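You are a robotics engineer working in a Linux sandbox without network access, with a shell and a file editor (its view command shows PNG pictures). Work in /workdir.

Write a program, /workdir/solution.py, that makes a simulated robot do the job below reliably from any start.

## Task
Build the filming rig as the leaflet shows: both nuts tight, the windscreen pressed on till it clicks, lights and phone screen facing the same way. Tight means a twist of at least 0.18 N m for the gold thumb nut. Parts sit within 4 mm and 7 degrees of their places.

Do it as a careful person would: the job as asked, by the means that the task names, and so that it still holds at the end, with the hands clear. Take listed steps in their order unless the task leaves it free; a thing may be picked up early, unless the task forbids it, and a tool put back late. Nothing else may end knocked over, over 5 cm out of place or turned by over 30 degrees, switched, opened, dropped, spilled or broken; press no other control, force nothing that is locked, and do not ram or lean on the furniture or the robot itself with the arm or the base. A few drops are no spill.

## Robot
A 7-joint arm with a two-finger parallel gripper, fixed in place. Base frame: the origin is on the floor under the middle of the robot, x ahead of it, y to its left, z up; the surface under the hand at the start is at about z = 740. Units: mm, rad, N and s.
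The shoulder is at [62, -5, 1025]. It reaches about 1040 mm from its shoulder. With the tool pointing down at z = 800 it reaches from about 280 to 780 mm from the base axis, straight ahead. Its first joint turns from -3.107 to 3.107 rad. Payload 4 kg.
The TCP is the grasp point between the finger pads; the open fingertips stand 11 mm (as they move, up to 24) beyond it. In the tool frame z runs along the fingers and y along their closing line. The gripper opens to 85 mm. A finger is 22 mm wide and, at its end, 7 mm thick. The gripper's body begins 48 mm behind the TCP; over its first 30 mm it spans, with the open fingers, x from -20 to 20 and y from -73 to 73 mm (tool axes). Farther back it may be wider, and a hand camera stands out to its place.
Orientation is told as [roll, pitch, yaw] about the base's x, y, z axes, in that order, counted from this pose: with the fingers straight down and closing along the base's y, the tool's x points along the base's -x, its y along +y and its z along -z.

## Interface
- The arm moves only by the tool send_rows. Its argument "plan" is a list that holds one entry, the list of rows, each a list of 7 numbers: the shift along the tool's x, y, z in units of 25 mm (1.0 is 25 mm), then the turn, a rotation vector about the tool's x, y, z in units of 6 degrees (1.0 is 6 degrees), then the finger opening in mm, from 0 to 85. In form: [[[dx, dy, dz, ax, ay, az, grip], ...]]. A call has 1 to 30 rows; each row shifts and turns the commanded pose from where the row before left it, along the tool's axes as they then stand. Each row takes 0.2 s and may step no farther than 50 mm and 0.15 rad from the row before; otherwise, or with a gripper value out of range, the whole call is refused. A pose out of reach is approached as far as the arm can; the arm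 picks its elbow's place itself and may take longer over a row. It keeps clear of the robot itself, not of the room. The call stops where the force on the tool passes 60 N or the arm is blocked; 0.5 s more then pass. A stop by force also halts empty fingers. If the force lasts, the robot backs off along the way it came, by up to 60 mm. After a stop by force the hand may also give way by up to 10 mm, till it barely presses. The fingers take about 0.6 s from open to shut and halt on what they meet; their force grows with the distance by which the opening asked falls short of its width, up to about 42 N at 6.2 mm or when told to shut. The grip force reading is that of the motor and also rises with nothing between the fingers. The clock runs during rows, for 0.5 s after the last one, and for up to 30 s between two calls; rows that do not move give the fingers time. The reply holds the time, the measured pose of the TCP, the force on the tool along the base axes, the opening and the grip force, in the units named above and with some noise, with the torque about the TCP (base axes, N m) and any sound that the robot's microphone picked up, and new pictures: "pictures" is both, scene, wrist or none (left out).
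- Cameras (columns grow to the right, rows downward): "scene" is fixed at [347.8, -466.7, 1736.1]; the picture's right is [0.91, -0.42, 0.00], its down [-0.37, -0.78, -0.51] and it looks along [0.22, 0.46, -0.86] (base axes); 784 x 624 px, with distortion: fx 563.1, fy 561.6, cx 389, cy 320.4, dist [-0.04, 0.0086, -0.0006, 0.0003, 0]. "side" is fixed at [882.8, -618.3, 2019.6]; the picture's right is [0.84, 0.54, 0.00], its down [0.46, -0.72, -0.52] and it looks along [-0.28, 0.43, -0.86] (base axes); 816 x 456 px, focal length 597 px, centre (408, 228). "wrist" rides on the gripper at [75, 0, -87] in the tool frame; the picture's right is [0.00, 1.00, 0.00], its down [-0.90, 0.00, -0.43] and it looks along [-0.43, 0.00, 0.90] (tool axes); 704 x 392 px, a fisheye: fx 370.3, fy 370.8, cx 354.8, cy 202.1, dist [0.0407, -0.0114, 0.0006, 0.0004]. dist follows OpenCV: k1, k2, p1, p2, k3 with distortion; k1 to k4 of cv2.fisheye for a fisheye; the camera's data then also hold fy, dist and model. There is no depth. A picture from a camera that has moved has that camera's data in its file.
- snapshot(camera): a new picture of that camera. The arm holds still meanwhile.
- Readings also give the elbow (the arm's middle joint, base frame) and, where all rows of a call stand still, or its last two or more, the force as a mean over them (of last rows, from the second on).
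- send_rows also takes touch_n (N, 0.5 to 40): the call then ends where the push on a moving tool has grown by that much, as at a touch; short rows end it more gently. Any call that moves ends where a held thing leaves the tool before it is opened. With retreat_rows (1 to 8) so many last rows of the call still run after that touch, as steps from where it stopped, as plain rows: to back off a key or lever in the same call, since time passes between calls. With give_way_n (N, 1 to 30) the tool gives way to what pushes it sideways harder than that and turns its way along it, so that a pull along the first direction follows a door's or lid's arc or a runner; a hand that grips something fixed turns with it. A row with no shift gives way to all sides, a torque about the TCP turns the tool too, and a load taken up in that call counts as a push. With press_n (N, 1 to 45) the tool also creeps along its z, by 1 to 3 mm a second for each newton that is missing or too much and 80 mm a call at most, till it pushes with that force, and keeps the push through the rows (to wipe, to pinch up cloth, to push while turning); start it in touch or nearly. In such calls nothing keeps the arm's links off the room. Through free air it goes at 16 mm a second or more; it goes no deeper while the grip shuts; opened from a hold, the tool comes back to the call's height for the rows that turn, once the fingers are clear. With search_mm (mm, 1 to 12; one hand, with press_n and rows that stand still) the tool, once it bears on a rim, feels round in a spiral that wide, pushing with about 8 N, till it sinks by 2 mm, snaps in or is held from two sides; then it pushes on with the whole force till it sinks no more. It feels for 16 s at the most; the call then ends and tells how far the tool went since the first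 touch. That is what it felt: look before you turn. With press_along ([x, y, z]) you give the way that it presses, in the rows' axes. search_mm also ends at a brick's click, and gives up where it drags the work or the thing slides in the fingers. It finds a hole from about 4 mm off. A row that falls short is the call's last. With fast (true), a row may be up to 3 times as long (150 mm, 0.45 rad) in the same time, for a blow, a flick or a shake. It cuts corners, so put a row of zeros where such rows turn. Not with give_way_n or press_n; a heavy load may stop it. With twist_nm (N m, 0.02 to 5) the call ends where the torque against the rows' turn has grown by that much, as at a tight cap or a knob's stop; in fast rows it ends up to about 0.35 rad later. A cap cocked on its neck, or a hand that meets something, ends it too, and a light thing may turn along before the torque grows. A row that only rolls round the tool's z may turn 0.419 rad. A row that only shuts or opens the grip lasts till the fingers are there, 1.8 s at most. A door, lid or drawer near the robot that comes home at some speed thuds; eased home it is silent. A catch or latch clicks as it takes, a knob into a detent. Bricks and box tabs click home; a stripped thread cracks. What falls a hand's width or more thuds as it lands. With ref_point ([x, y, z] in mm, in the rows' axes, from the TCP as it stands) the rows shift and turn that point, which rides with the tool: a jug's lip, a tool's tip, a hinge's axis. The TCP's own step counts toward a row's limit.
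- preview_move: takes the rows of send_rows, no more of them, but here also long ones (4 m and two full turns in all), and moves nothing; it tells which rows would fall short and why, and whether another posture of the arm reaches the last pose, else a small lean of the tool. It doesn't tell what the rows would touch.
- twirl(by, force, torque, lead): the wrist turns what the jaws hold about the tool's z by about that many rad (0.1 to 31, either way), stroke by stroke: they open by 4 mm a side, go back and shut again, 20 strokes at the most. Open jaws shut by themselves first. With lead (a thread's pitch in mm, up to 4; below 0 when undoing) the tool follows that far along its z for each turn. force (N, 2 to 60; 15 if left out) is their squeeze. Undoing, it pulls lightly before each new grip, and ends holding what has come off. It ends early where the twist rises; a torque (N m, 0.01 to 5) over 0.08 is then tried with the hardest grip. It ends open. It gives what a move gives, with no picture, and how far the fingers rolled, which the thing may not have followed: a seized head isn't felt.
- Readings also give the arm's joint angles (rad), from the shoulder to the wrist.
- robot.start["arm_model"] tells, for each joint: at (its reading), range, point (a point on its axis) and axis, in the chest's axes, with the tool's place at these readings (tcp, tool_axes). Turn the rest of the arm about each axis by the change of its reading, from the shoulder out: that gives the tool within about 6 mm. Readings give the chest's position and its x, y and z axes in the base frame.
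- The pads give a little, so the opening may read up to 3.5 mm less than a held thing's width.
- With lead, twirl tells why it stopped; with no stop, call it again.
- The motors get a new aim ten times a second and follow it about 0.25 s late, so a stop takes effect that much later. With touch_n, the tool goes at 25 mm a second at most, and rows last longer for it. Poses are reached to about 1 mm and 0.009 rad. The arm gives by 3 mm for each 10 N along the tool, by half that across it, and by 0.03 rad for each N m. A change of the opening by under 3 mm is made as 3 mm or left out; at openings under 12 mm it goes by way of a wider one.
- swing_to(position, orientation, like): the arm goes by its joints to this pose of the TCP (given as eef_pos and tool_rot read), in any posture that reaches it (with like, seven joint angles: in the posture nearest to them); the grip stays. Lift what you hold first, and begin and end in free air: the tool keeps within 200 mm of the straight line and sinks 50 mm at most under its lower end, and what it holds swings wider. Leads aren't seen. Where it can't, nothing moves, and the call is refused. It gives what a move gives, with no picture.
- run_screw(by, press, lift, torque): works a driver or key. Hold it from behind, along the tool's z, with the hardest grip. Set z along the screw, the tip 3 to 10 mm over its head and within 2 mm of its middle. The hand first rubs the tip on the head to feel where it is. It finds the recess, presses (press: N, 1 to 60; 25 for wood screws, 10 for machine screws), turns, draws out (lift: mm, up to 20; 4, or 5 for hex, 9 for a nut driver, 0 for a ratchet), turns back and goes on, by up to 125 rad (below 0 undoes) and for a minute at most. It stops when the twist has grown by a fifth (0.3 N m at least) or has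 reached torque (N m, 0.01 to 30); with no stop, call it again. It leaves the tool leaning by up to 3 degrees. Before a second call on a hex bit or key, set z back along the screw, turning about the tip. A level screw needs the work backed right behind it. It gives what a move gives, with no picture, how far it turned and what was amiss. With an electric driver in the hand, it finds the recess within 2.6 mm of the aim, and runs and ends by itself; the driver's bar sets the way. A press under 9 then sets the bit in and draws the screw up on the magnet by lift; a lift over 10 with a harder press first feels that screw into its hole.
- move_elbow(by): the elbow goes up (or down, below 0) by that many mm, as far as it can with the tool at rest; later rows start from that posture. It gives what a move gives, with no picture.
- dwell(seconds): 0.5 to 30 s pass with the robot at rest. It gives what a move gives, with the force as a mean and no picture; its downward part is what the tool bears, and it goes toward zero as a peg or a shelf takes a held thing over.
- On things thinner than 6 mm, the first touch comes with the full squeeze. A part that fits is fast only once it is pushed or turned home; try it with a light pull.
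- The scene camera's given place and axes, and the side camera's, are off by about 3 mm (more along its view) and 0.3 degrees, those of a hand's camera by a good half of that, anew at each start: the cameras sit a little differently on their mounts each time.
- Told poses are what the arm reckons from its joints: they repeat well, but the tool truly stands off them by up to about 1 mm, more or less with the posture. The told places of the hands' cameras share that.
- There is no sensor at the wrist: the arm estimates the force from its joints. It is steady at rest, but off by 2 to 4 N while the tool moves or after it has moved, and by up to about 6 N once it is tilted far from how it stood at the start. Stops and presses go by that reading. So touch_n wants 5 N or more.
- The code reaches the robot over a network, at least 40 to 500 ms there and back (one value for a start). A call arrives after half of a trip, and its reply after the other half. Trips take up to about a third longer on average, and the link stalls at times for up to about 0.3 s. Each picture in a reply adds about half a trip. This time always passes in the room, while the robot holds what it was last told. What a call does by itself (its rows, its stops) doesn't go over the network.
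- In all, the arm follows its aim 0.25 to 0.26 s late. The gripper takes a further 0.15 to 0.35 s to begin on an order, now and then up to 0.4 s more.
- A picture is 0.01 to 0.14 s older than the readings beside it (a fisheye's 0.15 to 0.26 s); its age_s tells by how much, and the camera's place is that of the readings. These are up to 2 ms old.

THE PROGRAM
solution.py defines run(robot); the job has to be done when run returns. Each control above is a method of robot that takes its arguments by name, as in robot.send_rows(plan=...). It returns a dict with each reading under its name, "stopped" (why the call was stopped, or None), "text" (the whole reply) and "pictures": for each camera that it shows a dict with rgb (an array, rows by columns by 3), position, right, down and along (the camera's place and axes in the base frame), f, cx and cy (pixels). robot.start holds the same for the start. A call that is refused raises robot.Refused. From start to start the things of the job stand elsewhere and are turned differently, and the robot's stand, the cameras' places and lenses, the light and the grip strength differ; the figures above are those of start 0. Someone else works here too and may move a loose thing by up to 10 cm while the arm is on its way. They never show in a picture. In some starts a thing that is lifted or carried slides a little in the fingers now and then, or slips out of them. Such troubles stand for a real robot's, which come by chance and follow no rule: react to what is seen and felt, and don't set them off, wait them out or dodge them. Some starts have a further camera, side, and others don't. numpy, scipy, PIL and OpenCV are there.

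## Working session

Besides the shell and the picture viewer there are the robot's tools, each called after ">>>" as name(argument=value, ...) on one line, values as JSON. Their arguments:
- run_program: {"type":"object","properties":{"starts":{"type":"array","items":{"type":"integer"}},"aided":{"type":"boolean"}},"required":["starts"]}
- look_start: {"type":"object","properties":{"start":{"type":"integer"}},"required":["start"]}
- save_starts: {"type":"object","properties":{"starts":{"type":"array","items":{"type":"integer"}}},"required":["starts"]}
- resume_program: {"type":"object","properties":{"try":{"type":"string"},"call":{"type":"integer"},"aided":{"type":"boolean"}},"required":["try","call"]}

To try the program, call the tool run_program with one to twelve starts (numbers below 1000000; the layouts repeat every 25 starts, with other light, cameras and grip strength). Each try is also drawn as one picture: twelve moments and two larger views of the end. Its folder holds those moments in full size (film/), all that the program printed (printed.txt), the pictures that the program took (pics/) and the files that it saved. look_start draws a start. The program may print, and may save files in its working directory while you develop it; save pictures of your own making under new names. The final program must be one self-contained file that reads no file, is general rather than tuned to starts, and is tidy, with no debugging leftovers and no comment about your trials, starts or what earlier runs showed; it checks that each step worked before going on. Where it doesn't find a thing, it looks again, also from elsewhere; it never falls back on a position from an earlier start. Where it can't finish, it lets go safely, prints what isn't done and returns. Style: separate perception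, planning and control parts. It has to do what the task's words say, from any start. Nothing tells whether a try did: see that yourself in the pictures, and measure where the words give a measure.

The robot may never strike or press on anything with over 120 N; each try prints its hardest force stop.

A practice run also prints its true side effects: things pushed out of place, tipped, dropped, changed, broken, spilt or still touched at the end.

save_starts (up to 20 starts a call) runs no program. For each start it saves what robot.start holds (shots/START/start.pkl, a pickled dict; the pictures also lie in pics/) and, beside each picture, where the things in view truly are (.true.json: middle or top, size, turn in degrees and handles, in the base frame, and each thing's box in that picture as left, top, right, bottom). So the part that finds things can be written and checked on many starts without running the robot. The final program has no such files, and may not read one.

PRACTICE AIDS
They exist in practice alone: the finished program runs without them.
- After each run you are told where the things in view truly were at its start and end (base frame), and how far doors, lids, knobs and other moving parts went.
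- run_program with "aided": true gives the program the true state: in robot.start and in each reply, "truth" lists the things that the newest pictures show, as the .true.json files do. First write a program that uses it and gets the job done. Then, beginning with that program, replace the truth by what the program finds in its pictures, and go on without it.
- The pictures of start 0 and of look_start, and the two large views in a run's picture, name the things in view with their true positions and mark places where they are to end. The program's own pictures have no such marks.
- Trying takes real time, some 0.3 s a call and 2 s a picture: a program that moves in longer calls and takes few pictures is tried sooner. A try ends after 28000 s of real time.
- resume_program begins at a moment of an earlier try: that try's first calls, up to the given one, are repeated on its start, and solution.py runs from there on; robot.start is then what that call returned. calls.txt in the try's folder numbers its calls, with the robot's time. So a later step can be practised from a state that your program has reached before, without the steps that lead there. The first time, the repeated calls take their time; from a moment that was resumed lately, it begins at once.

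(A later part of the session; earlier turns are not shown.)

>>> run_program(starts=[100,101,102,103,104,105,106,107,108,109,110,111], aided=true)

```text
start 100: the program ran to its end; ended at 66 s after 31 calls; force stops 0; side effects: none; picture: runs/019_start100/film.png
truly, at the start (base frame, mm): filming rig base middle [517.0, 259.0, 786.0], turned -175.0 degrees; white battery pack middle [485.0, 477.0, 752.0], turned 11.0 degrees; pink rig bar middle [707.0, 115.0, 748.0], turned -87.0 degrees; stand ring light middle [597.0, -315.0, 827.0], turned 180.0 degrees; blue phone cradle middle [460.0, -249.0, 773.0], turned 67.0 degrees; grey fill light middle [493.0, -3.0, 751.0], turned -13.0 degrees; red microphone mount middle [675.0, -370.0, 760.0], turned -108.0 degrees; black pop shield middle [597.0, -45.0, 806.0], turned 180.0 degrees; purple phone middle [602.0, 494.0, 814.0], turned 17.0 degrees; yellow light filter middle [622.0, 427.0, 780.0], turned 17.0 degrees; silver pencil microphone middle [635.0, 383.0, 797.0], turned 17.0 degrees; gold thumb nut middle [660.0, -162.0, 747.0], turned 88.0 degrees; gold thumb nut middle [707.0, -177.0, 747.0], turned -169.0 degrees; orange windscreen middle [654.0, 560.0, 760.0], turned -175.0 degrees; peg block middle [597.0, -180.0, 751.0], turned -90.0 degrees
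truly, at the end (base frame, mm): filming rig base middle [517.0, 259.0, 786.0], turned -175.0 degrees; white battery pack middle [485.0, 477.0, 752.0], turned 11.0 degrees; pink rig bar middle [707.0, 115.0, 748.0], turned -87.0 degrees; stand ring light middle [597.0, -315.0, 827.0], turned 180.0 degrees; blue phone cradle middle [460.0, -249.0, 773.0], turned 67.0 degrees; grey fill light middle [493.0, -3.0, 751.0], turned -13.0 degrees; red microphone mount middle [675.0, -370.0, 760.0], turned -108.0 degrees; black pop shield middle [597.0, -45.0, 806.0], turned 180.0 degrees; purple phone middle [602.0, 494.0, 814.0], turned 17.0 degrees; yellow light filter middle [622.0, 427.0, 780.0], turned 17.0 degrees; silver pencil microphone middle [635.0, 383.0, 797.0], turned 17.0 degrees; gold thumb nut middle [660.0, -162.0, 747.0], turned 88.0 degrees; gold thumb nut middle [707.0, -177.0, 747.0], turned -169.0 degrees; orange windscreen middle [654.0, 560.0, 760.0], turned -175.0 degrees; peg block middle [597.0, -180.0, 751.0], turned -90.0 degrees; yellow card safe middle [710.0, -600.0, 750.0], turned -80.0 degrees
[12] REFUSED swing_to it found no way there; nothing moved

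start 101: the program ran to its end; ended at 60 s after 31 calls; force stops 0; side effects: none; picture: runs/019_start101/film.png
truly, at the start (base frame, mm): filming rig base middle [562.0, 214.0, 786.0], turned 79.0 degrees; white battery pack middle [346.0, 356.0, 752.0], turned 6.0 degrees; pink rig bar middle [704.0, 389.0, 748.0], turned 88.0 degrees; stand ring light middle [634.0, -232.0, 827.0], turned 169.0 degrees; blue phone cradle middle [412.0, 29.0, 773.0], turned 23.0 degrees; grey fill light middle [396.0, -76.0, 751.0], turned -84.0 degrees; red microphone mount middle [570.0, -196.0, 760.0], turned 84.0 degrees; black pop shield middle [684.0, 34.0, 806.0], turned 169.0 degrees; purple phone middle [617.0, 526.0, 814.0], turned -16.0 degrees; yellow light filter middle [598.0, 459.0, 780.0], turned -16.0 degrees; silver pencil microphone middle [585.0, 414.0, 797.0], turned -16.0 degrees; gold thumb nut middle [470.0, -238.0, 747.0], turned 151.0 degrees; gold thumb nut middle [447.0, 92.0, 747.0], turned 158.0 degrees; orange windscreen middle [475.0, 368.0, 760.0], turned -14.0 degrees; peg block middle [659.0, -99.0, 751.0], turned -101.0 degrees
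truly, at the end (base frame, mm): filming rig base middle [562.0, 214.0, 786.0], turned 79.0 degrees; white battery pack middle [346.0, 356.0, 752.0], turned 6.0 degrees; pink rig bar middle [704.0, 389.0, 748.0], turned 88.0 degrees; stand ring light middle [634.0, -232.0, 827.0], turned 169.0 degrees; blue phone cradle middle [412.0, 29.0, 773.0], turned 23.0 degrees; grey fill light middle [396.0, -76.0, 751.0], turned -84.0 degrees; red microphone mount middle [570.0, -196.0, 760.0], turned 84.0 degrees; black pop shield middle [684.0, 34.0, 806.0], turned 169.0 degrees; purple phone middle [617.0, 526.0, 814.0], turned -16.0 degrees; yellow light filter middle [598.0, 459.0, 780.0], turned -16.0 degrees; silver pencil microphone middle [585.0, 414.0, 797.0], turned -16.0 degrees; gold thumb nut middle [470.0, -238.0, 747.0], turned 151.0 degrees; gold thumb nut middle [447.0, 92.0, 747.0], turned 158.0 degrees; orange windscreen middle [475.0, 368.0, 760.0], turned -14.0 degrees; peg block middle [659.0, -99.0, 751.0], turned -101.0 degrees; yellow card safe middle [710.0, -600.0, 750.0], turned -80.0 degrees
[12] REFUSED swing_to it found no way there; nothing moved

start 102: the program ran to its end; ended at 63 s after 31 calls; force stops 0; side effects: none; picture: runs/019_start102/film.png
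truly, at the start (base frame, mm): filming rig base middle [560.0, 144.0, 786.0], turned -83.0 degrees; white battery pack middle [407.0, 218.0, 752.0], turned -14.0 degrees; pink rig bar middle [701.0, 116.0, 748.0], turned -94.0 degrees; stand ring light middle [597.0, -315.0, 827.0], turned 180.0 degrees; blue phone cradle middle [515.0, -98.0, 773.0], turned 137.0 degrees; grey fill light middle [433.0, -22.0, 751.0], turned -158.0 degrees; red microphone mount middle [714.0, -150.0, 760.0], turned -19.0 degrees; black pop shield middle [597.0, -45.0, 806.0], turned 180.0 degrees; purple phone middle [584.0, 441.0, 814.0], turned -4.0 degrees; yellow light filter middle [580.0, 371.0, 780.0], turned -4.0 degrees; silver pencil microphone middle [577.0, 325.0, 797.0], turned -4.0 degrees; gold thumb nut middle [438.0, -128.0, 747.0], turned 117.0 degrees; gold thumb nut middle [429.0, 98.0, 747.0], turned -155.0 degrees; orange windscreen middle [576.0, 503.0, 760.0], turned -78.0 degrees; peg block middle [597.0, -180.0, 751.0], turned -90.0 degrees
truly, at the end (base frame, mm): filming rig base middle [560.0, 144.0, 786.0], turned -83.0 degrees; white battery pack middle [407.0, 218.0, 752.0], turned -14.0 degrees; pink rig bar middle [701.0, 116.0, 748.0], turned -94.0 degrees; stand ring light middle [597.0, -315.0, 827.0], turned 180.0 degrees; blue phone cradle middle [515.0, -98.0, 773.0], turned 137.0 degrees; grey fill light middle [433.0, -22.0, 751.0], turned -158.0 degrees; red microphone mount middle [714.0, -150.0, 760.0], turned -19.0 degrees; black pop shield middle [597.0, -45.0, 806.0], turned 180.0 degrees; purple phone middle [584.0, 441.0, 814.0], turned -4.0 degrees; yellow light filter middle [580.0, 371.0, 780.0], turned -4.0 degrees;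 silver pencil microphone middle [577.0, 325.0, 797.0], turned -4.0 degrees; gold thumb nut middle [438.0, -128.0, 747.0], turned 117.0 degrees; gold thumb nut middle [429.0, 98.0, 747.0], turned -155.0 degrees; orange windscreen middle [576.0, 503.0, 760.0], turned -78.0 degrees; white cube charger middle [505.0, -635.0, 758.0], turned -75.0 degrees; white watch strap carton middle [610.0, -635.0, 752.0], turned 3.0 degrees
[12] REFUSED swing_to it found no way there; nothing moved

start 103: the program ran to its end; ended at 52 s after 31 calls; force stops 0; side effects: none; picture: runs/019_start103/film.png
truly, at the start (base frame, mm): filming rig base middle [501.0, 262.0, 786.0], turned -177.0 degrees; white battery pack middle [502.0, 403.0, 752.0], turned -175.0 degrees; pink rig bar middle [667.0, 197.0, 748.0], turned -88.0 degrees; stand ring light middle [590.0, -211.0, 827.0], turned 180.0 degrees; blue phone cradle middle [358.0, -21.0, 773.0], turned 93.0 degrees; grey fill light middle [466.0, -254.0, 771.0], turned 64.0 degrees; red microphone mount middle [685.0, -76.0, 760.0], turned 163.0 degrees; black pop shield middle [590.0, 59.0, 806.0], turned 180.0 degrees; purple phone middle [627.0, 590.0, 814.0], turned -31.0 degrees; yellow light filter middle [592.0, 529.0, 780.0], turned -31.0 degrees; silver pencil microphone middle [568.0, 490.0, 797.0], turned -31.0 degrees; gold thumb nut middle [568.0, 165.0, 747.0], turned 135.0 degrees; gold thumb nut middle [474.0, -79.0, 747.0], turned 69.0 degrees; orange windscreen middle [495.0, 729.0, 760.0], turned 140.0 degrees; slotted block middle [596.0, 537.0, 752.0], turned 59.0 degrees
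truly, at the end (base frame, mm): filming rig base middle [501.0, 262.0, 786.0], turned -177.0 degrees; white battery pack middle [502.0, 403.0, 752.0], turned -175.0 degrees; pink rig bar middle [667.0, 197.0, 748.0], turned -88.0 degrees; stand ring light middle [590.0, -211.0, 827.0], turned 180.0 degrees; blue phone cradle middle [358.0, -21.0, 773.0], turned 93.0 degrees; grey fill light middle [466.0, -254.0, 771.0], turned 64.0 degrees; red microphone mount middle [685.0, -76.0, 760.0], turned 163.0 degrees; black pop shield middle [590.0, 59.0, 806.0], turned 180.0 degrees; purple phone middle [627.0, 590.0, 814.0], turned -31.0 degrees; yellow light filter middle [592.0, 529.0, 780.0], turned -31.0 degrees; silver pencil microphone middle [568.0, 490.0, 797.0], turned -31.0 degrees; gold thumb nut middle [568.0, 165.0, 747.0], turned 135.0 degrees; gold thumb nut middle [474.0, -79.0, 747.0], turned 69.0 degrees; orange windscreen middle [495.0, 729.0, 760.0], turned 140.0 degrees; peg block middle [590.0, -76.0, 751.0], turned -90.0 degrees; yellow card safe middle [710.0, -500.0, 750.0], turned -80.0 degrees
[12] REFUSED swing_to it found no way there; nothing moved

start 104: the program ran to its end; ended at 54 s after 31 calls; force stops 0; side effects: none; picture: runs/019_start104/film.png
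truly, at the start (base frame, mm): filming rig base middle [612.0, 135.0, 786.0], turned -90.0 degrees; white battery pack middle [484.0, 469.0, 752.0], turned 13.0 degrees; pink rig bar middle [467.0, 195.0, 748.0], turned -104.0 degrees; stand ring light middle [626.0, -345.0, 827.0], turned 176.0 degrees; blue phone cradle middle [487.0, -205.0, 773.0], turned -109.0 degrees; grey fill light middle [727.0, -140.0, 751.0], turned 30.0 degrees; red microphone mount middle [776.0, 46.0, 760.0], turned 143.0 degrees; black pop shield middle [645.0, -76.0, 806.0], turned 176.0 degrees; purple phone middle [591.0, 457.0, 814.0], turned 25.0 degrees; yellow light filter middle [620.0, 393.0, 780.0], turned 25.0 degrees; silver pencil microphone middle [639.0, 351.0, 797.0], turned 25.0 degrees; gold thumb nut middle [472.0, -45.0, 747.0], turned 150.0 degrees; gold thumb nut middle [707.0, 112.0, 747.0], turned 33.0 degrees; orange windscreen middle [830.0, 364.0, 760.0], turned 74.0 degrees; peg block middle [635.0, -210.0, 751.0], turned -94.0 degrees
truly, at the end (base frame, mm): filming rig base middle [612.0, 135.0, 786.0], turned -90.0 degrees; white battery pack middle [484.0, 469.0, 752.0], turned 13.0 degrees; pink rig bar middle [467.0, 195.0, 748.0], turned -104.0 degrees; stand ring light middle [626.0, -345.0, 827.0], turned 176.0 degrees; blue phone cradle middle [487.0, -205.0, 773.0], turned -109.0 degrees; grey fill light middle [727.0, -140.0, 751.0], turned 30.0 degrees; red microphone mount middle [776.0, 46.0, 760.0], turned 143.0 degrees; black pop shield middle [645.0, -76.0, 806.0], turned 176.0 degrees; purple phone middle [591.0, 457.0, 814.0], turned 25.0 degrees; yellow light filter middle [620.0, 393.0, 780.0], turned 25.0 degrees; silver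 pencil microphone middle [639.0, 351.0, 797.0], turned 25.0 degrees; gold thumb nut middle [472.0, -45.0, 747.0], turned 150.0 degrees; gold thumb nut middle [707.0, 112.0, 747.0], turned 33.0 degrees; orange windscreen middle [830.0, 364.0, 760.0], turned 74.0 degrees; white cube charger middle [555.0, -635.0, 758.0], turned -75.0 degrees; white watch strap carton middle [660.0, -635.0, 752.0], turned 3.0 degrees
[12] REFUSED swing_to it found no way there; nothing moved

start 105: the program ran to its end; ended at 53 s after 32 calls; force stops 0; side effects: none; picture: runs/019_start105/film.png
truly, at the start (base frame, mm): filming rig base middle [391.0, 215.0, 786.0], turned -161.0 degrees; white battery pack middle [683.0, 405.0, 752.0], turned -75.0 degrees; pink rig bar middle [658.0, 102.0, 748.0], turned -94.0 degrees; stand ring light middle [597.0, -415.0, 827.0], turned 180.0 degrees; blue phone cradle middle [340.0, -39.0, 773.0], turned 70.0 degrees; grey fill light middle [442.0, -429.0, 751.0], turned 134.0 degrees; red microphone mount middle [665.0, -252.0, 760.0], turned -8.0 degrees; black pop shield middle [597.0, -145.0, 806.0], turned 180.0 degrees; purple phone middle [574.0, 393.0, 814.0], turned -8.0 degrees; yellow light filter middle [564.0, 324.0, 780.0], turned -8.0 degrees; silver pencil microphone middle [558.0, 278.0, 797.0], turned -8.0 degrees; gold thumb nut middle [458.0, 63.0, 747.0], turned 67.0 degrees; gold thumb nut middle [463.0, -20.0, 747.0], turned -6.0 degrees; orange windscreen middle [413.0, 353.0, 760.0], turned -30.0 degrees; peg block middle [597.0, -280.0, 751.0], turned -90.0 degrees
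truly, at the end (base frame, mm): filming rig base middle [391.0, 215.0, 786.0], turned -161.0 degrees; white battery pack middle [683.0, 405.0, 752.0], turned -75.0 degrees; pink rig bar middle [658.0, 102.0, 748.0], turned -94.0 degrees; stand ring light middle [597.0, -415.0, 827.0], turned 180.0 degrees; blue phone cradle middle [340.0, -39.0, 773.0], turned 70.0 degrees; grey fill light middle [442.0, -429.0, 751.0], turned 134.0 degrees; red microphone mount middle [665.0, -252.0, 760.0], turned -8.0 degrees; black pop shield middle [597.0, -145.0, 806.0], turned 180.0 degrees; purple phone middle [574.0, 393.0, 814.0], turned -8.0 degrees; yellow light filter middle [564.0, 324.0, 780.0], turned -8.0 degrees; silver pencil microphone middle [558.0, 278.0, 797.0], turned -8.0 degrees; gold thumb nut middle [458.0, 63.0, 747.0], turned 67.0 degrees; gold thumb nut middle [463.0, -20.0, 747.0], turned -6.0 degrees; orange windscreen middle [413.0, 353.0, 760.0], turned -30.0 degrees; peg block middle [597.0, -280.0, 751.0], turned -90.0 degrees; white cube charger middle [505.0, -735.0, 758.0], turned -75.0 degrees
[13] REFUSED swing_to it found no way there; nothing moved

start 106: the program ran to its end; ended at 54 s after 31 calls; force stops 0; side effects: none; picture: runs/019_start106/film.png
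truly, at the start (base frame, mm): filming rig base middle [576.0, 184.0, 786.0], turned -147.0 degrees; white battery pack middle [742.0, 461.0, 752.0], turned 56.0 degrees; pink rig bar middle [758.0, 155.0, 748.0], turned 90.0 degrees; stand ring light middle [662.0, -348.0, 827.0], turned -180.0 degrees; blue phone cradle middle [572.0, -283.0, 773.0], turned 29.0 degrees; grey fill light middle [598.0, 9.0, 751.0], turned 2.0 degrees; red microphone mount middle [736.0, -147.0, 760.0], turned 15.0 degrees; black pop shield middle [660.0, -78.0, 806.0], turned -180.0 degrees; purple phone middle [545.0, 480.0, 814.0], turned 27.0 degrees; yellow light filter middle [576.0, 417.0, 780.0], turned 27.0 degrees; silver pencil microphone middle [597.0, 376.0, 797.0], turned 27.0 degrees; gold thumb nut middle [553.0, -8.0, 747.0], turned 112.0 degrees; gold thumb nut middle [441.0, -3.0, 747.0], turned 3.0 degrees; orange windscreen middle [648.0, 579.0, 760.0], turned -54.0 degrees; slotted block middle [572.0, 425.0, 752.0], turned 117.0 degrees
truly, at the end (base frame, mm): filming rig base middle [576.0, 184.0, 786.0], turned -147.0 degrees; white battery pack middle [742.0, 461.0, 752.0], turned 56.0 degrees; pink rig bar middle [758.0, 155.0, 748.0], turned 90.0 degrees; stand ring light middle [662.0, -348.0, 827.0], turned -180.0 degrees; blue phone cradle middle [572.0, -283.0, 773.0], turned 29.0 degrees; grey fill light middle [598.0, 9.0, 751.0], turned 2.0 degrees; red microphone mount middle [736.0, -147.0, 760.0], turned 15.0 degrees; black pop shield middle [660.0, -78.0, 806.0], turned -180.0 degrees; purple phone middle [545.0, 480.0, 814.0], turned 27.0 degrees; yellow light filter middle [576.0, 417.0, 780.0], turned 27.0 degrees; silver pencil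 microphone middle [597.0, 376.0, 797.0], turned 27.0 degrees; gold thumb nut middle [553.0, -8.0, 747.0], turned 112.0 degrees; gold thumb nut middle [441.0, -3.0, 747.0], turned 3.0 degrees; orange windscreen middle [648.0, 579.0, 760.0], turned -54.0 degrees; peg block middle [661.0, -213.0, 751.0], turned -90.0 degrees; white cube charger middle [555.0, -635.0, 758.0], turned -75.0 degrees
[12] REFUSED swing_to it found no way there; nothing moved

start 107: the program ran to its end; ended at 50 s after 30 calls; force stops 0; side effects: none; picture: runs/019_start107/film.png
truly, at the start (base frame, mm): filming rig base middle [477.0, 158.0, 786.0], turned -135.0 degrees; white battery pack middle [370.0, 357.0, 752.0], turned 100.0 degrees; pink rig bar middle [682.0, 370.0, 748.0], turned -86.0 degrees; stand ring light middle [581.0, -325.0, 827.0], turned 177.0 degrees; blue phone cradle middle [812.0, -234.0, 773.0], turned -156.0 degrees; grey fill light middle [700.0, -66.0, 751.0], turned -101.0 degrees; red microphone mount middle [374.0, -94.0, 760.0], turned -148.0 degrees; black pop shield middle [596.0, -56.0, 806.0], turned 177.0 degrees; purple phone middle [559.0, 487.0, 814.0], turned 1.0 degrees; yellow light filter middle [561.0, 417.0, 780.0], turned 1.0 degrees; silver pencil microphone middle [562.0, 371.0, 797.0], turned 1.0 degrees; gold thumb nut middle [838.0, -121.0, 747.0], turned -66.0 degrees; gold thumb nut middle [430.0, -2.0, 747.0], turned -22.0 degrees; orange windscreen middle [589.0, 308.0, 760.0], turned 94.0 degrees; slotted block middle [561.0, 426.0, 752.0], turned 91.0 degrees
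truly, at the end (base frame, mm): filming rig base middle [477.0, 158.0, 786.0], turned -135.0 degrees; white battery pack middle [370.0, 357.0, 752.0], turned 100.0 degrees; pink rig bar middle [682.0, 370.0, 748.0], turned -86.0 degrees; stand ring light middle [581.0, -325.0, 827.0], turned 177.0 degrees; blue phone cradle middle [812.0, -234.0, 773.0], turned -156.0 degrees; grey fill light middle [700.0, -66.0, 751.0], turned -101.0 degrees; red microphone mount middle [374.0, -94.0, 760.0], turned -148.0 degrees; black pop shield middle [596.0, -56.0, 806.0], turned 177.0 degrees; purple phone middle [559.0, 487.0, 814.0], turned 1.0 degrees; yellow light filter middle [561.0, 417.0, 780.0], turned 1.0 degrees; silver pencil microphone middle [562.0, 371.0, 797.0], turned 1.0 degrees; gold thumb nut middle [838.0, -121.0, 747.0], turned -66.0 degrees; gold thumb nut middle [430.0, -2.0, 747.0], turned -22.0 degrees; orange windscreen middle [589.0, 308.0, 760.0], turned 94.0 degrees; peg block middle [589.0, -190.0, 751.0], turned -93.0 degrees; yellow card safe middle [710.0, -600.0, 750.0], turned -80.0 degrees
[11] REFUSED swing_to it found no way there; nothing moved

start 108: the program ran to its end; ended at 56 s after 31 calls; force stops 0; side effects: none; picture: runs/019_start108/film.png
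truly, at the start (base frame, mm): filming rig base middle [438.0, 49.0, 786.0], turned -6.0 degrees; white battery pack middle [562.0, 185.0, 752.0], turned 163.0 degrees; pink rig bar middle [665.0, 85.0, 748.0], turned -90.0 degrees; stand ring light middle [558.0, -391.0, 827.0], turned 174.0 degrees; blue phone cradle middle [743.0, -226.0, 773.0], turned 114.0 degrees; grey fill light middle [603.0, -11.0, 751.0], turned 176.0 degrees; red microphone mount middle [657.0, -186.0, 760.0], turned 9.0 degrees; black pop shield middle [585.0, -122.0, 806.0], turned 174.0 degrees; purple phone middle [538.0, 504.0, 814.0], turned 6.0 degrees; yellow light filter middle [545.0, 435.0, 780.0], turned 6.0 degrees; silver pencil microphone middle [549.0, 389.0, 797.0], turned 6.0 degrees; gold thumb nut middle [578.0, 280.0, 747.0], turned 96.0 degrees; gold thumb nut middle [455.0, -217.0, 747.0], turned -174.0 degrees; orange windscreen middle [333.0, 233.0, 760.0], turned 158.0 degrees
truly, at the end (base frame, mm): filming rig base middle [438.0, 49.0, 786.0], turned -6.0 degrees; white battery pack middle [562.0, 185.0, 752.0], turned 163.0 degrees; pink rig bar middle [665.0, 85.0, 748.0], turned -90.0 degrees; stand ring light middle [558.0, -391.0, 827.0], turned 174.0 degrees; blue phone cradle middle [743.0, -226.0, 773.0], turned 114.0 degrees; grey fill light middle [603.0, -11.0, 751.0], turned 176.0 degrees; red microphone mount middle [657.0, -186.0, 760.0], turned 9.0 degrees; black pop shield middle [585.0, -122.0, 806.0], turned 174.0 degrees; purple phone middle [538.0, 504.0, 814.0], turned 6.0 degrees; yellow light filter middle [545.0, 435.0, 780.0], turned 6.0 degrees; silver pencil microphone middle [549.0, 389.0, 797.0], turned 6.0 degrees; gold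 thumb nut middle [578.0, 280.0, 747.0], turned 96.0 degrees; gold thumb nut middle [455.0, -217.0, 747.0], turned -174.0 degrees; orange windscreen middle [333.0, 233.0, 760.0], turned 158.0 degrees; peg block middle [571.0, -257.0, 751.0], turned -96.0 degrees; white cube charger middle [505.0, -685.0, 758.0], turned -75.0 degrees
[12] REFUSED swing_to it found no way there; nothing moved

start 109: the program ran to its end; ended at 54 s after 31 calls; force stops 0; side effects: none; picture: runs/019_start109/film.png
truly, at the start (base frame, mm): filming rig base middle [559.0, 145.0, 786.0], turned -93.0 degrees; white battery pack middle [672.0, 376.0, 752.0], turned -108.0 degrees; pink rig bar middle [426.0, 225.0, 748.0], turned -102.0 degrees; stand ring light middle [599.0, -306.0, 827.0], turned 178.0 degrees; blue phone cradle middle [370.0, -143.0, 773.0], turned 37.0 degrees; grey fill light middle [710.0, -84.0, 751.0], turned 80.0 degrees; red microphone mount middle [667.0, 46.0, 760.0], turned -3.0 degrees; black pop shield middle [609.0, -36.0, 806.0], turned 178.0 degrees; purple phone middle [550.0, 563.0, 814.0], turned 11.0 degrees; yellow light filter middle [564.0, 495.0, 780.0], turned 11.0 degrees; silver pencil microphone middle [573.0, 450.0, 797.0], turned 11.0 degrees; gold thumb nut middle [720.0, 62.0, 747.0], turned -77.0 degrees; gold thumb nut middle [454.0, -49.0, 747.0], turned 33.0 degrees; orange windscreen middle [451.0, 529.0, 760.0], turned 80.0 degrees; slotted block middle [562.0, 504.0, 752.0], turned 101.0 degrees; filming rig leaflet middle [865.0, 195.0, 873.0], turned -95.0 degrees
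truly, at the end (base frame, mm): filming rig base middle [559.0, 145.0, 786.0], turned -93.0 degrees; white battery pack middle [672.0, 376.0, 752.0], turned -108.0 degrees; pink rig bar middle [426.0, 225.0, 748.0], turned -102.0 degrees; stand ring light middle [599.0, -306.0, 827.0], turned 178.0 degrees; blue phone cradle middle [370.0, -143.0, 773.0], turned 37.0 degrees; grey fill light middle [710.0, -84.0, 751.0], turned 80.0 degrees; red microphone mount middle [667.0, 46.0, 760.0], turned -3.0 degrees; black pop shield middle [609.0, -36.0, 806.0], turned 178.0 degrees; purple phone middle [550.0, 563.0, 814.0], turned 11.0 degrees; yellow light filter middle [564.0, 495.0, 780.0], turned 11.0 degrees; silver pencil microphone middle [573.0, 450.0, 797.0], turned 11.0 degrees; gold thumb nut middle [720.0, 62.0, 747.0], turned -77.0 degrees; gold thumb nut middle [454.0, -49.0, 747.0], turned 33.0 degrees; orange windscreen middle [451.0, 529.0, 760.0], turned 80.0 degrees; white watch strap carton middle [610.0, -585.0, 752.0], turned 3.0 degrees; white cube charger middle [505.0, -585.0, 758.0], turned -75.0 degrees
[12] REFUSED swing_to it found no way there; nothing moved

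start 110: the program ran to its end; ended at 67 s after 31 calls; force stops 0; side effects: none; picture: runs/019_start110/film.png
truly, at the start (base frame, mm): filming rig base middle [452.0, 166.0, 786.0], turned -149.0 degrees; white battery pack middle [484.0, 335.0, 752.0], turned -5.0 degrees; pink rig bar middle [665.0, 135.0, 748.0], turned -90.0 degrees; stand ring light middle [597.0, -315.0, 827.0], turned 180.0 degrees; blue phone cradle middle [711.0, -66.0, 773.0], turned -85.0 degrees; grey fill light middle [641.0, -395.0, 751.0], turned -53.0 degrees; red microphone mount middle [756.0, -208.0, 760.0], turned -67.0 degrees; black pop shield middle [597.0, -45.0, 806.0], turned 180.0 degrees; purple phone middle [587.0, 521.0, 814.0], turned -6.0 degrees; yellow light filter middle [580.0, 452.0, 780.0], turned -6.0 degrees; silver pencil microphone middle [575.0, 406.0, 797.0], turned -6.0 degrees; gold thumb nut middle [407.0, -39.0, 747.0], turned 26.0 degrees; gold thumb nut middle [524.0, -1.0, 747.0], turned -160.0 degrees; orange windscreen middle [560.0, 599.0, 760.0], turned -140.0 degrees
truly, at the end (base frame, mm): filming rig base middle [452.0, 166.0, 786.0], turned -149.0 degrees; white battery pack middle [484.0, 335.0, 752.0], turned -5.0 degrees; pink rig bar middle [665.0, 135.0, 748.0], turned -90.0 degrees; stand ring light middle [597.0, -315.0, 827.0], turned 180.0 degrees; blue phone cradle middle [711.0, -66.0, 773.0], turned -85.0 degrees; grey fill light middle [641.0, -395.0, 751.0], turned -53.0 degrees; red microphone mount middle [756.0, -208.0, 760.0], turned -67.0 degrees; black pop shield middle [597.0, -45.0, 806.0], turned 180.0 degrees; purple phone middle [587.0, 521.0, 814.0], turned -6.0 degrees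; yellow light filter middle [580.0, 452.0, 780.0], turned -6.0 degrees; silver pencil microphone middle [575.0, 406.0, 797.0], turned -6.0 degrees; gold thumb nut middle [407.0, -39.0, 747.0], turned 26.0 degrees; gold thumb nut middle [524.0, -1.0, 747.0], turned -160.0 degrees; orange windscreen middle [560.0, 599.0, 760.0], turned -140.0 degrees; peg block middle [597.0, -180.0, 751.0], turned -90.0 degrees; yellow card safe middle [710.0, -600.0, 750.0], turned -80.0 degrees
[12] REFUSED swing_to it found no way there; nothing moved

start 111: the program ran to its end; ended at 54 s after 31 calls; force stops 0; side effects: none; picture: runs/019_start111/film.png
truly, at the start (base frame, mm): filming rig base middle [608.0, 138.0, 786.0], turned -90.0 degrees; white battery pack middle [372.0, 173.0, 752.0], turned -128.0 degrees; pink rig bar middle [715.0, 135.0, 748.0], turned -90.0 degrees; stand ring light middle [621.0, -347.0, 827.0], turned -175.0 degrees; blue phone cradle middle [452.0, -33.0, 773.0], turned -112.0 degrees; grey fill light middle [486.0, -242.0, 751.0], turned -113.0 degrees; red microphone mount middle [539.0, -8.0, 760.0], turned -109.0 degrees; black pop shield middle [598.0, -78.0, 806.0], turned -175.0 degrees; purple phone middle [649.0, 476.0, 814.0], turned -20.0 degrees; yellow light filter middle [625.0, 410.0, 780.0], turned -20.0 degrees; silver pencil microphone middle [609.0, 367.0, 797.0], turned -20.0 degrees; gold thumb nut middle [488.0, 187.0, 747.0], turned -90.0 degrees; gold thumb nut middle [799.0, -38.0, 747.0], turned -88.0 degrees; orange windscreen middle [537.0, 623.0, 760.0], turned -114.0 degrees
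truly, at the end (base frame, mm): filming rig base middle [608.0, 138.0, 786.0], turned -90.0 degrees; white battery pack middle [372.0, 173.0, 752.0], turned -128.0 degrees; pink rig bar middle [715.0, 135.0, 748.0], turned -90.0 degrees; stand ring light middle [621.0, -347.0, 827.0], turned -175.0 degrees; blue phone cradle middle [452.0, -33.0, 773.0], turned -112.0 degrees; grey fill light middle [486.0, -242.0, 751.0], turned -113.0 degrees; red microphone mount middle [539.0, -8.0, 760.0], turned -109.0 degrees; black pop shield middle [598.0, -78.0, 806.0], turned -175.0 degrees; purple phone middle [649.0, 476.0, 814.0], turned -20.0 degrees; yellow light filter middle [625.0, 410.0, 780.0], turned -20.0 degrees; silver pencil microphone middle [609.0, 367.0, 797.0], turned -20.0 degrees; gold thumb nut middle [488.0, 187.0, 747.0], turned -90.0 degrees; gold thumb nut middle [799.0, -38.0, 747.0], turned -88.0 degrees; orange windscreen middle [537.0, 623.0, 760.0], turned -114.0 degrees; peg block middle [609.0, -213.0, 751.0], turned -85.0 degrees; white cube charger middle [555.0, -635.0, 758.0], turned -75.0 degrees
[12] REFUSED swing_to it found no way there; nothing moved
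```

```bash
cd /workdir && export OMP_NUM_THREADS=1 OPENBLAS_NUM_THREADS=1; (python3 dev/survey.py 8 019_start10{0,1,2,3,4,5} > tmp/s1.txt 2>&1 &) ; (python3 dev/survey.py 8 019_start1{06,07,08,09,10,11} > tmp/s2.txt 2>&1 &)
```

```text
(no output)
```

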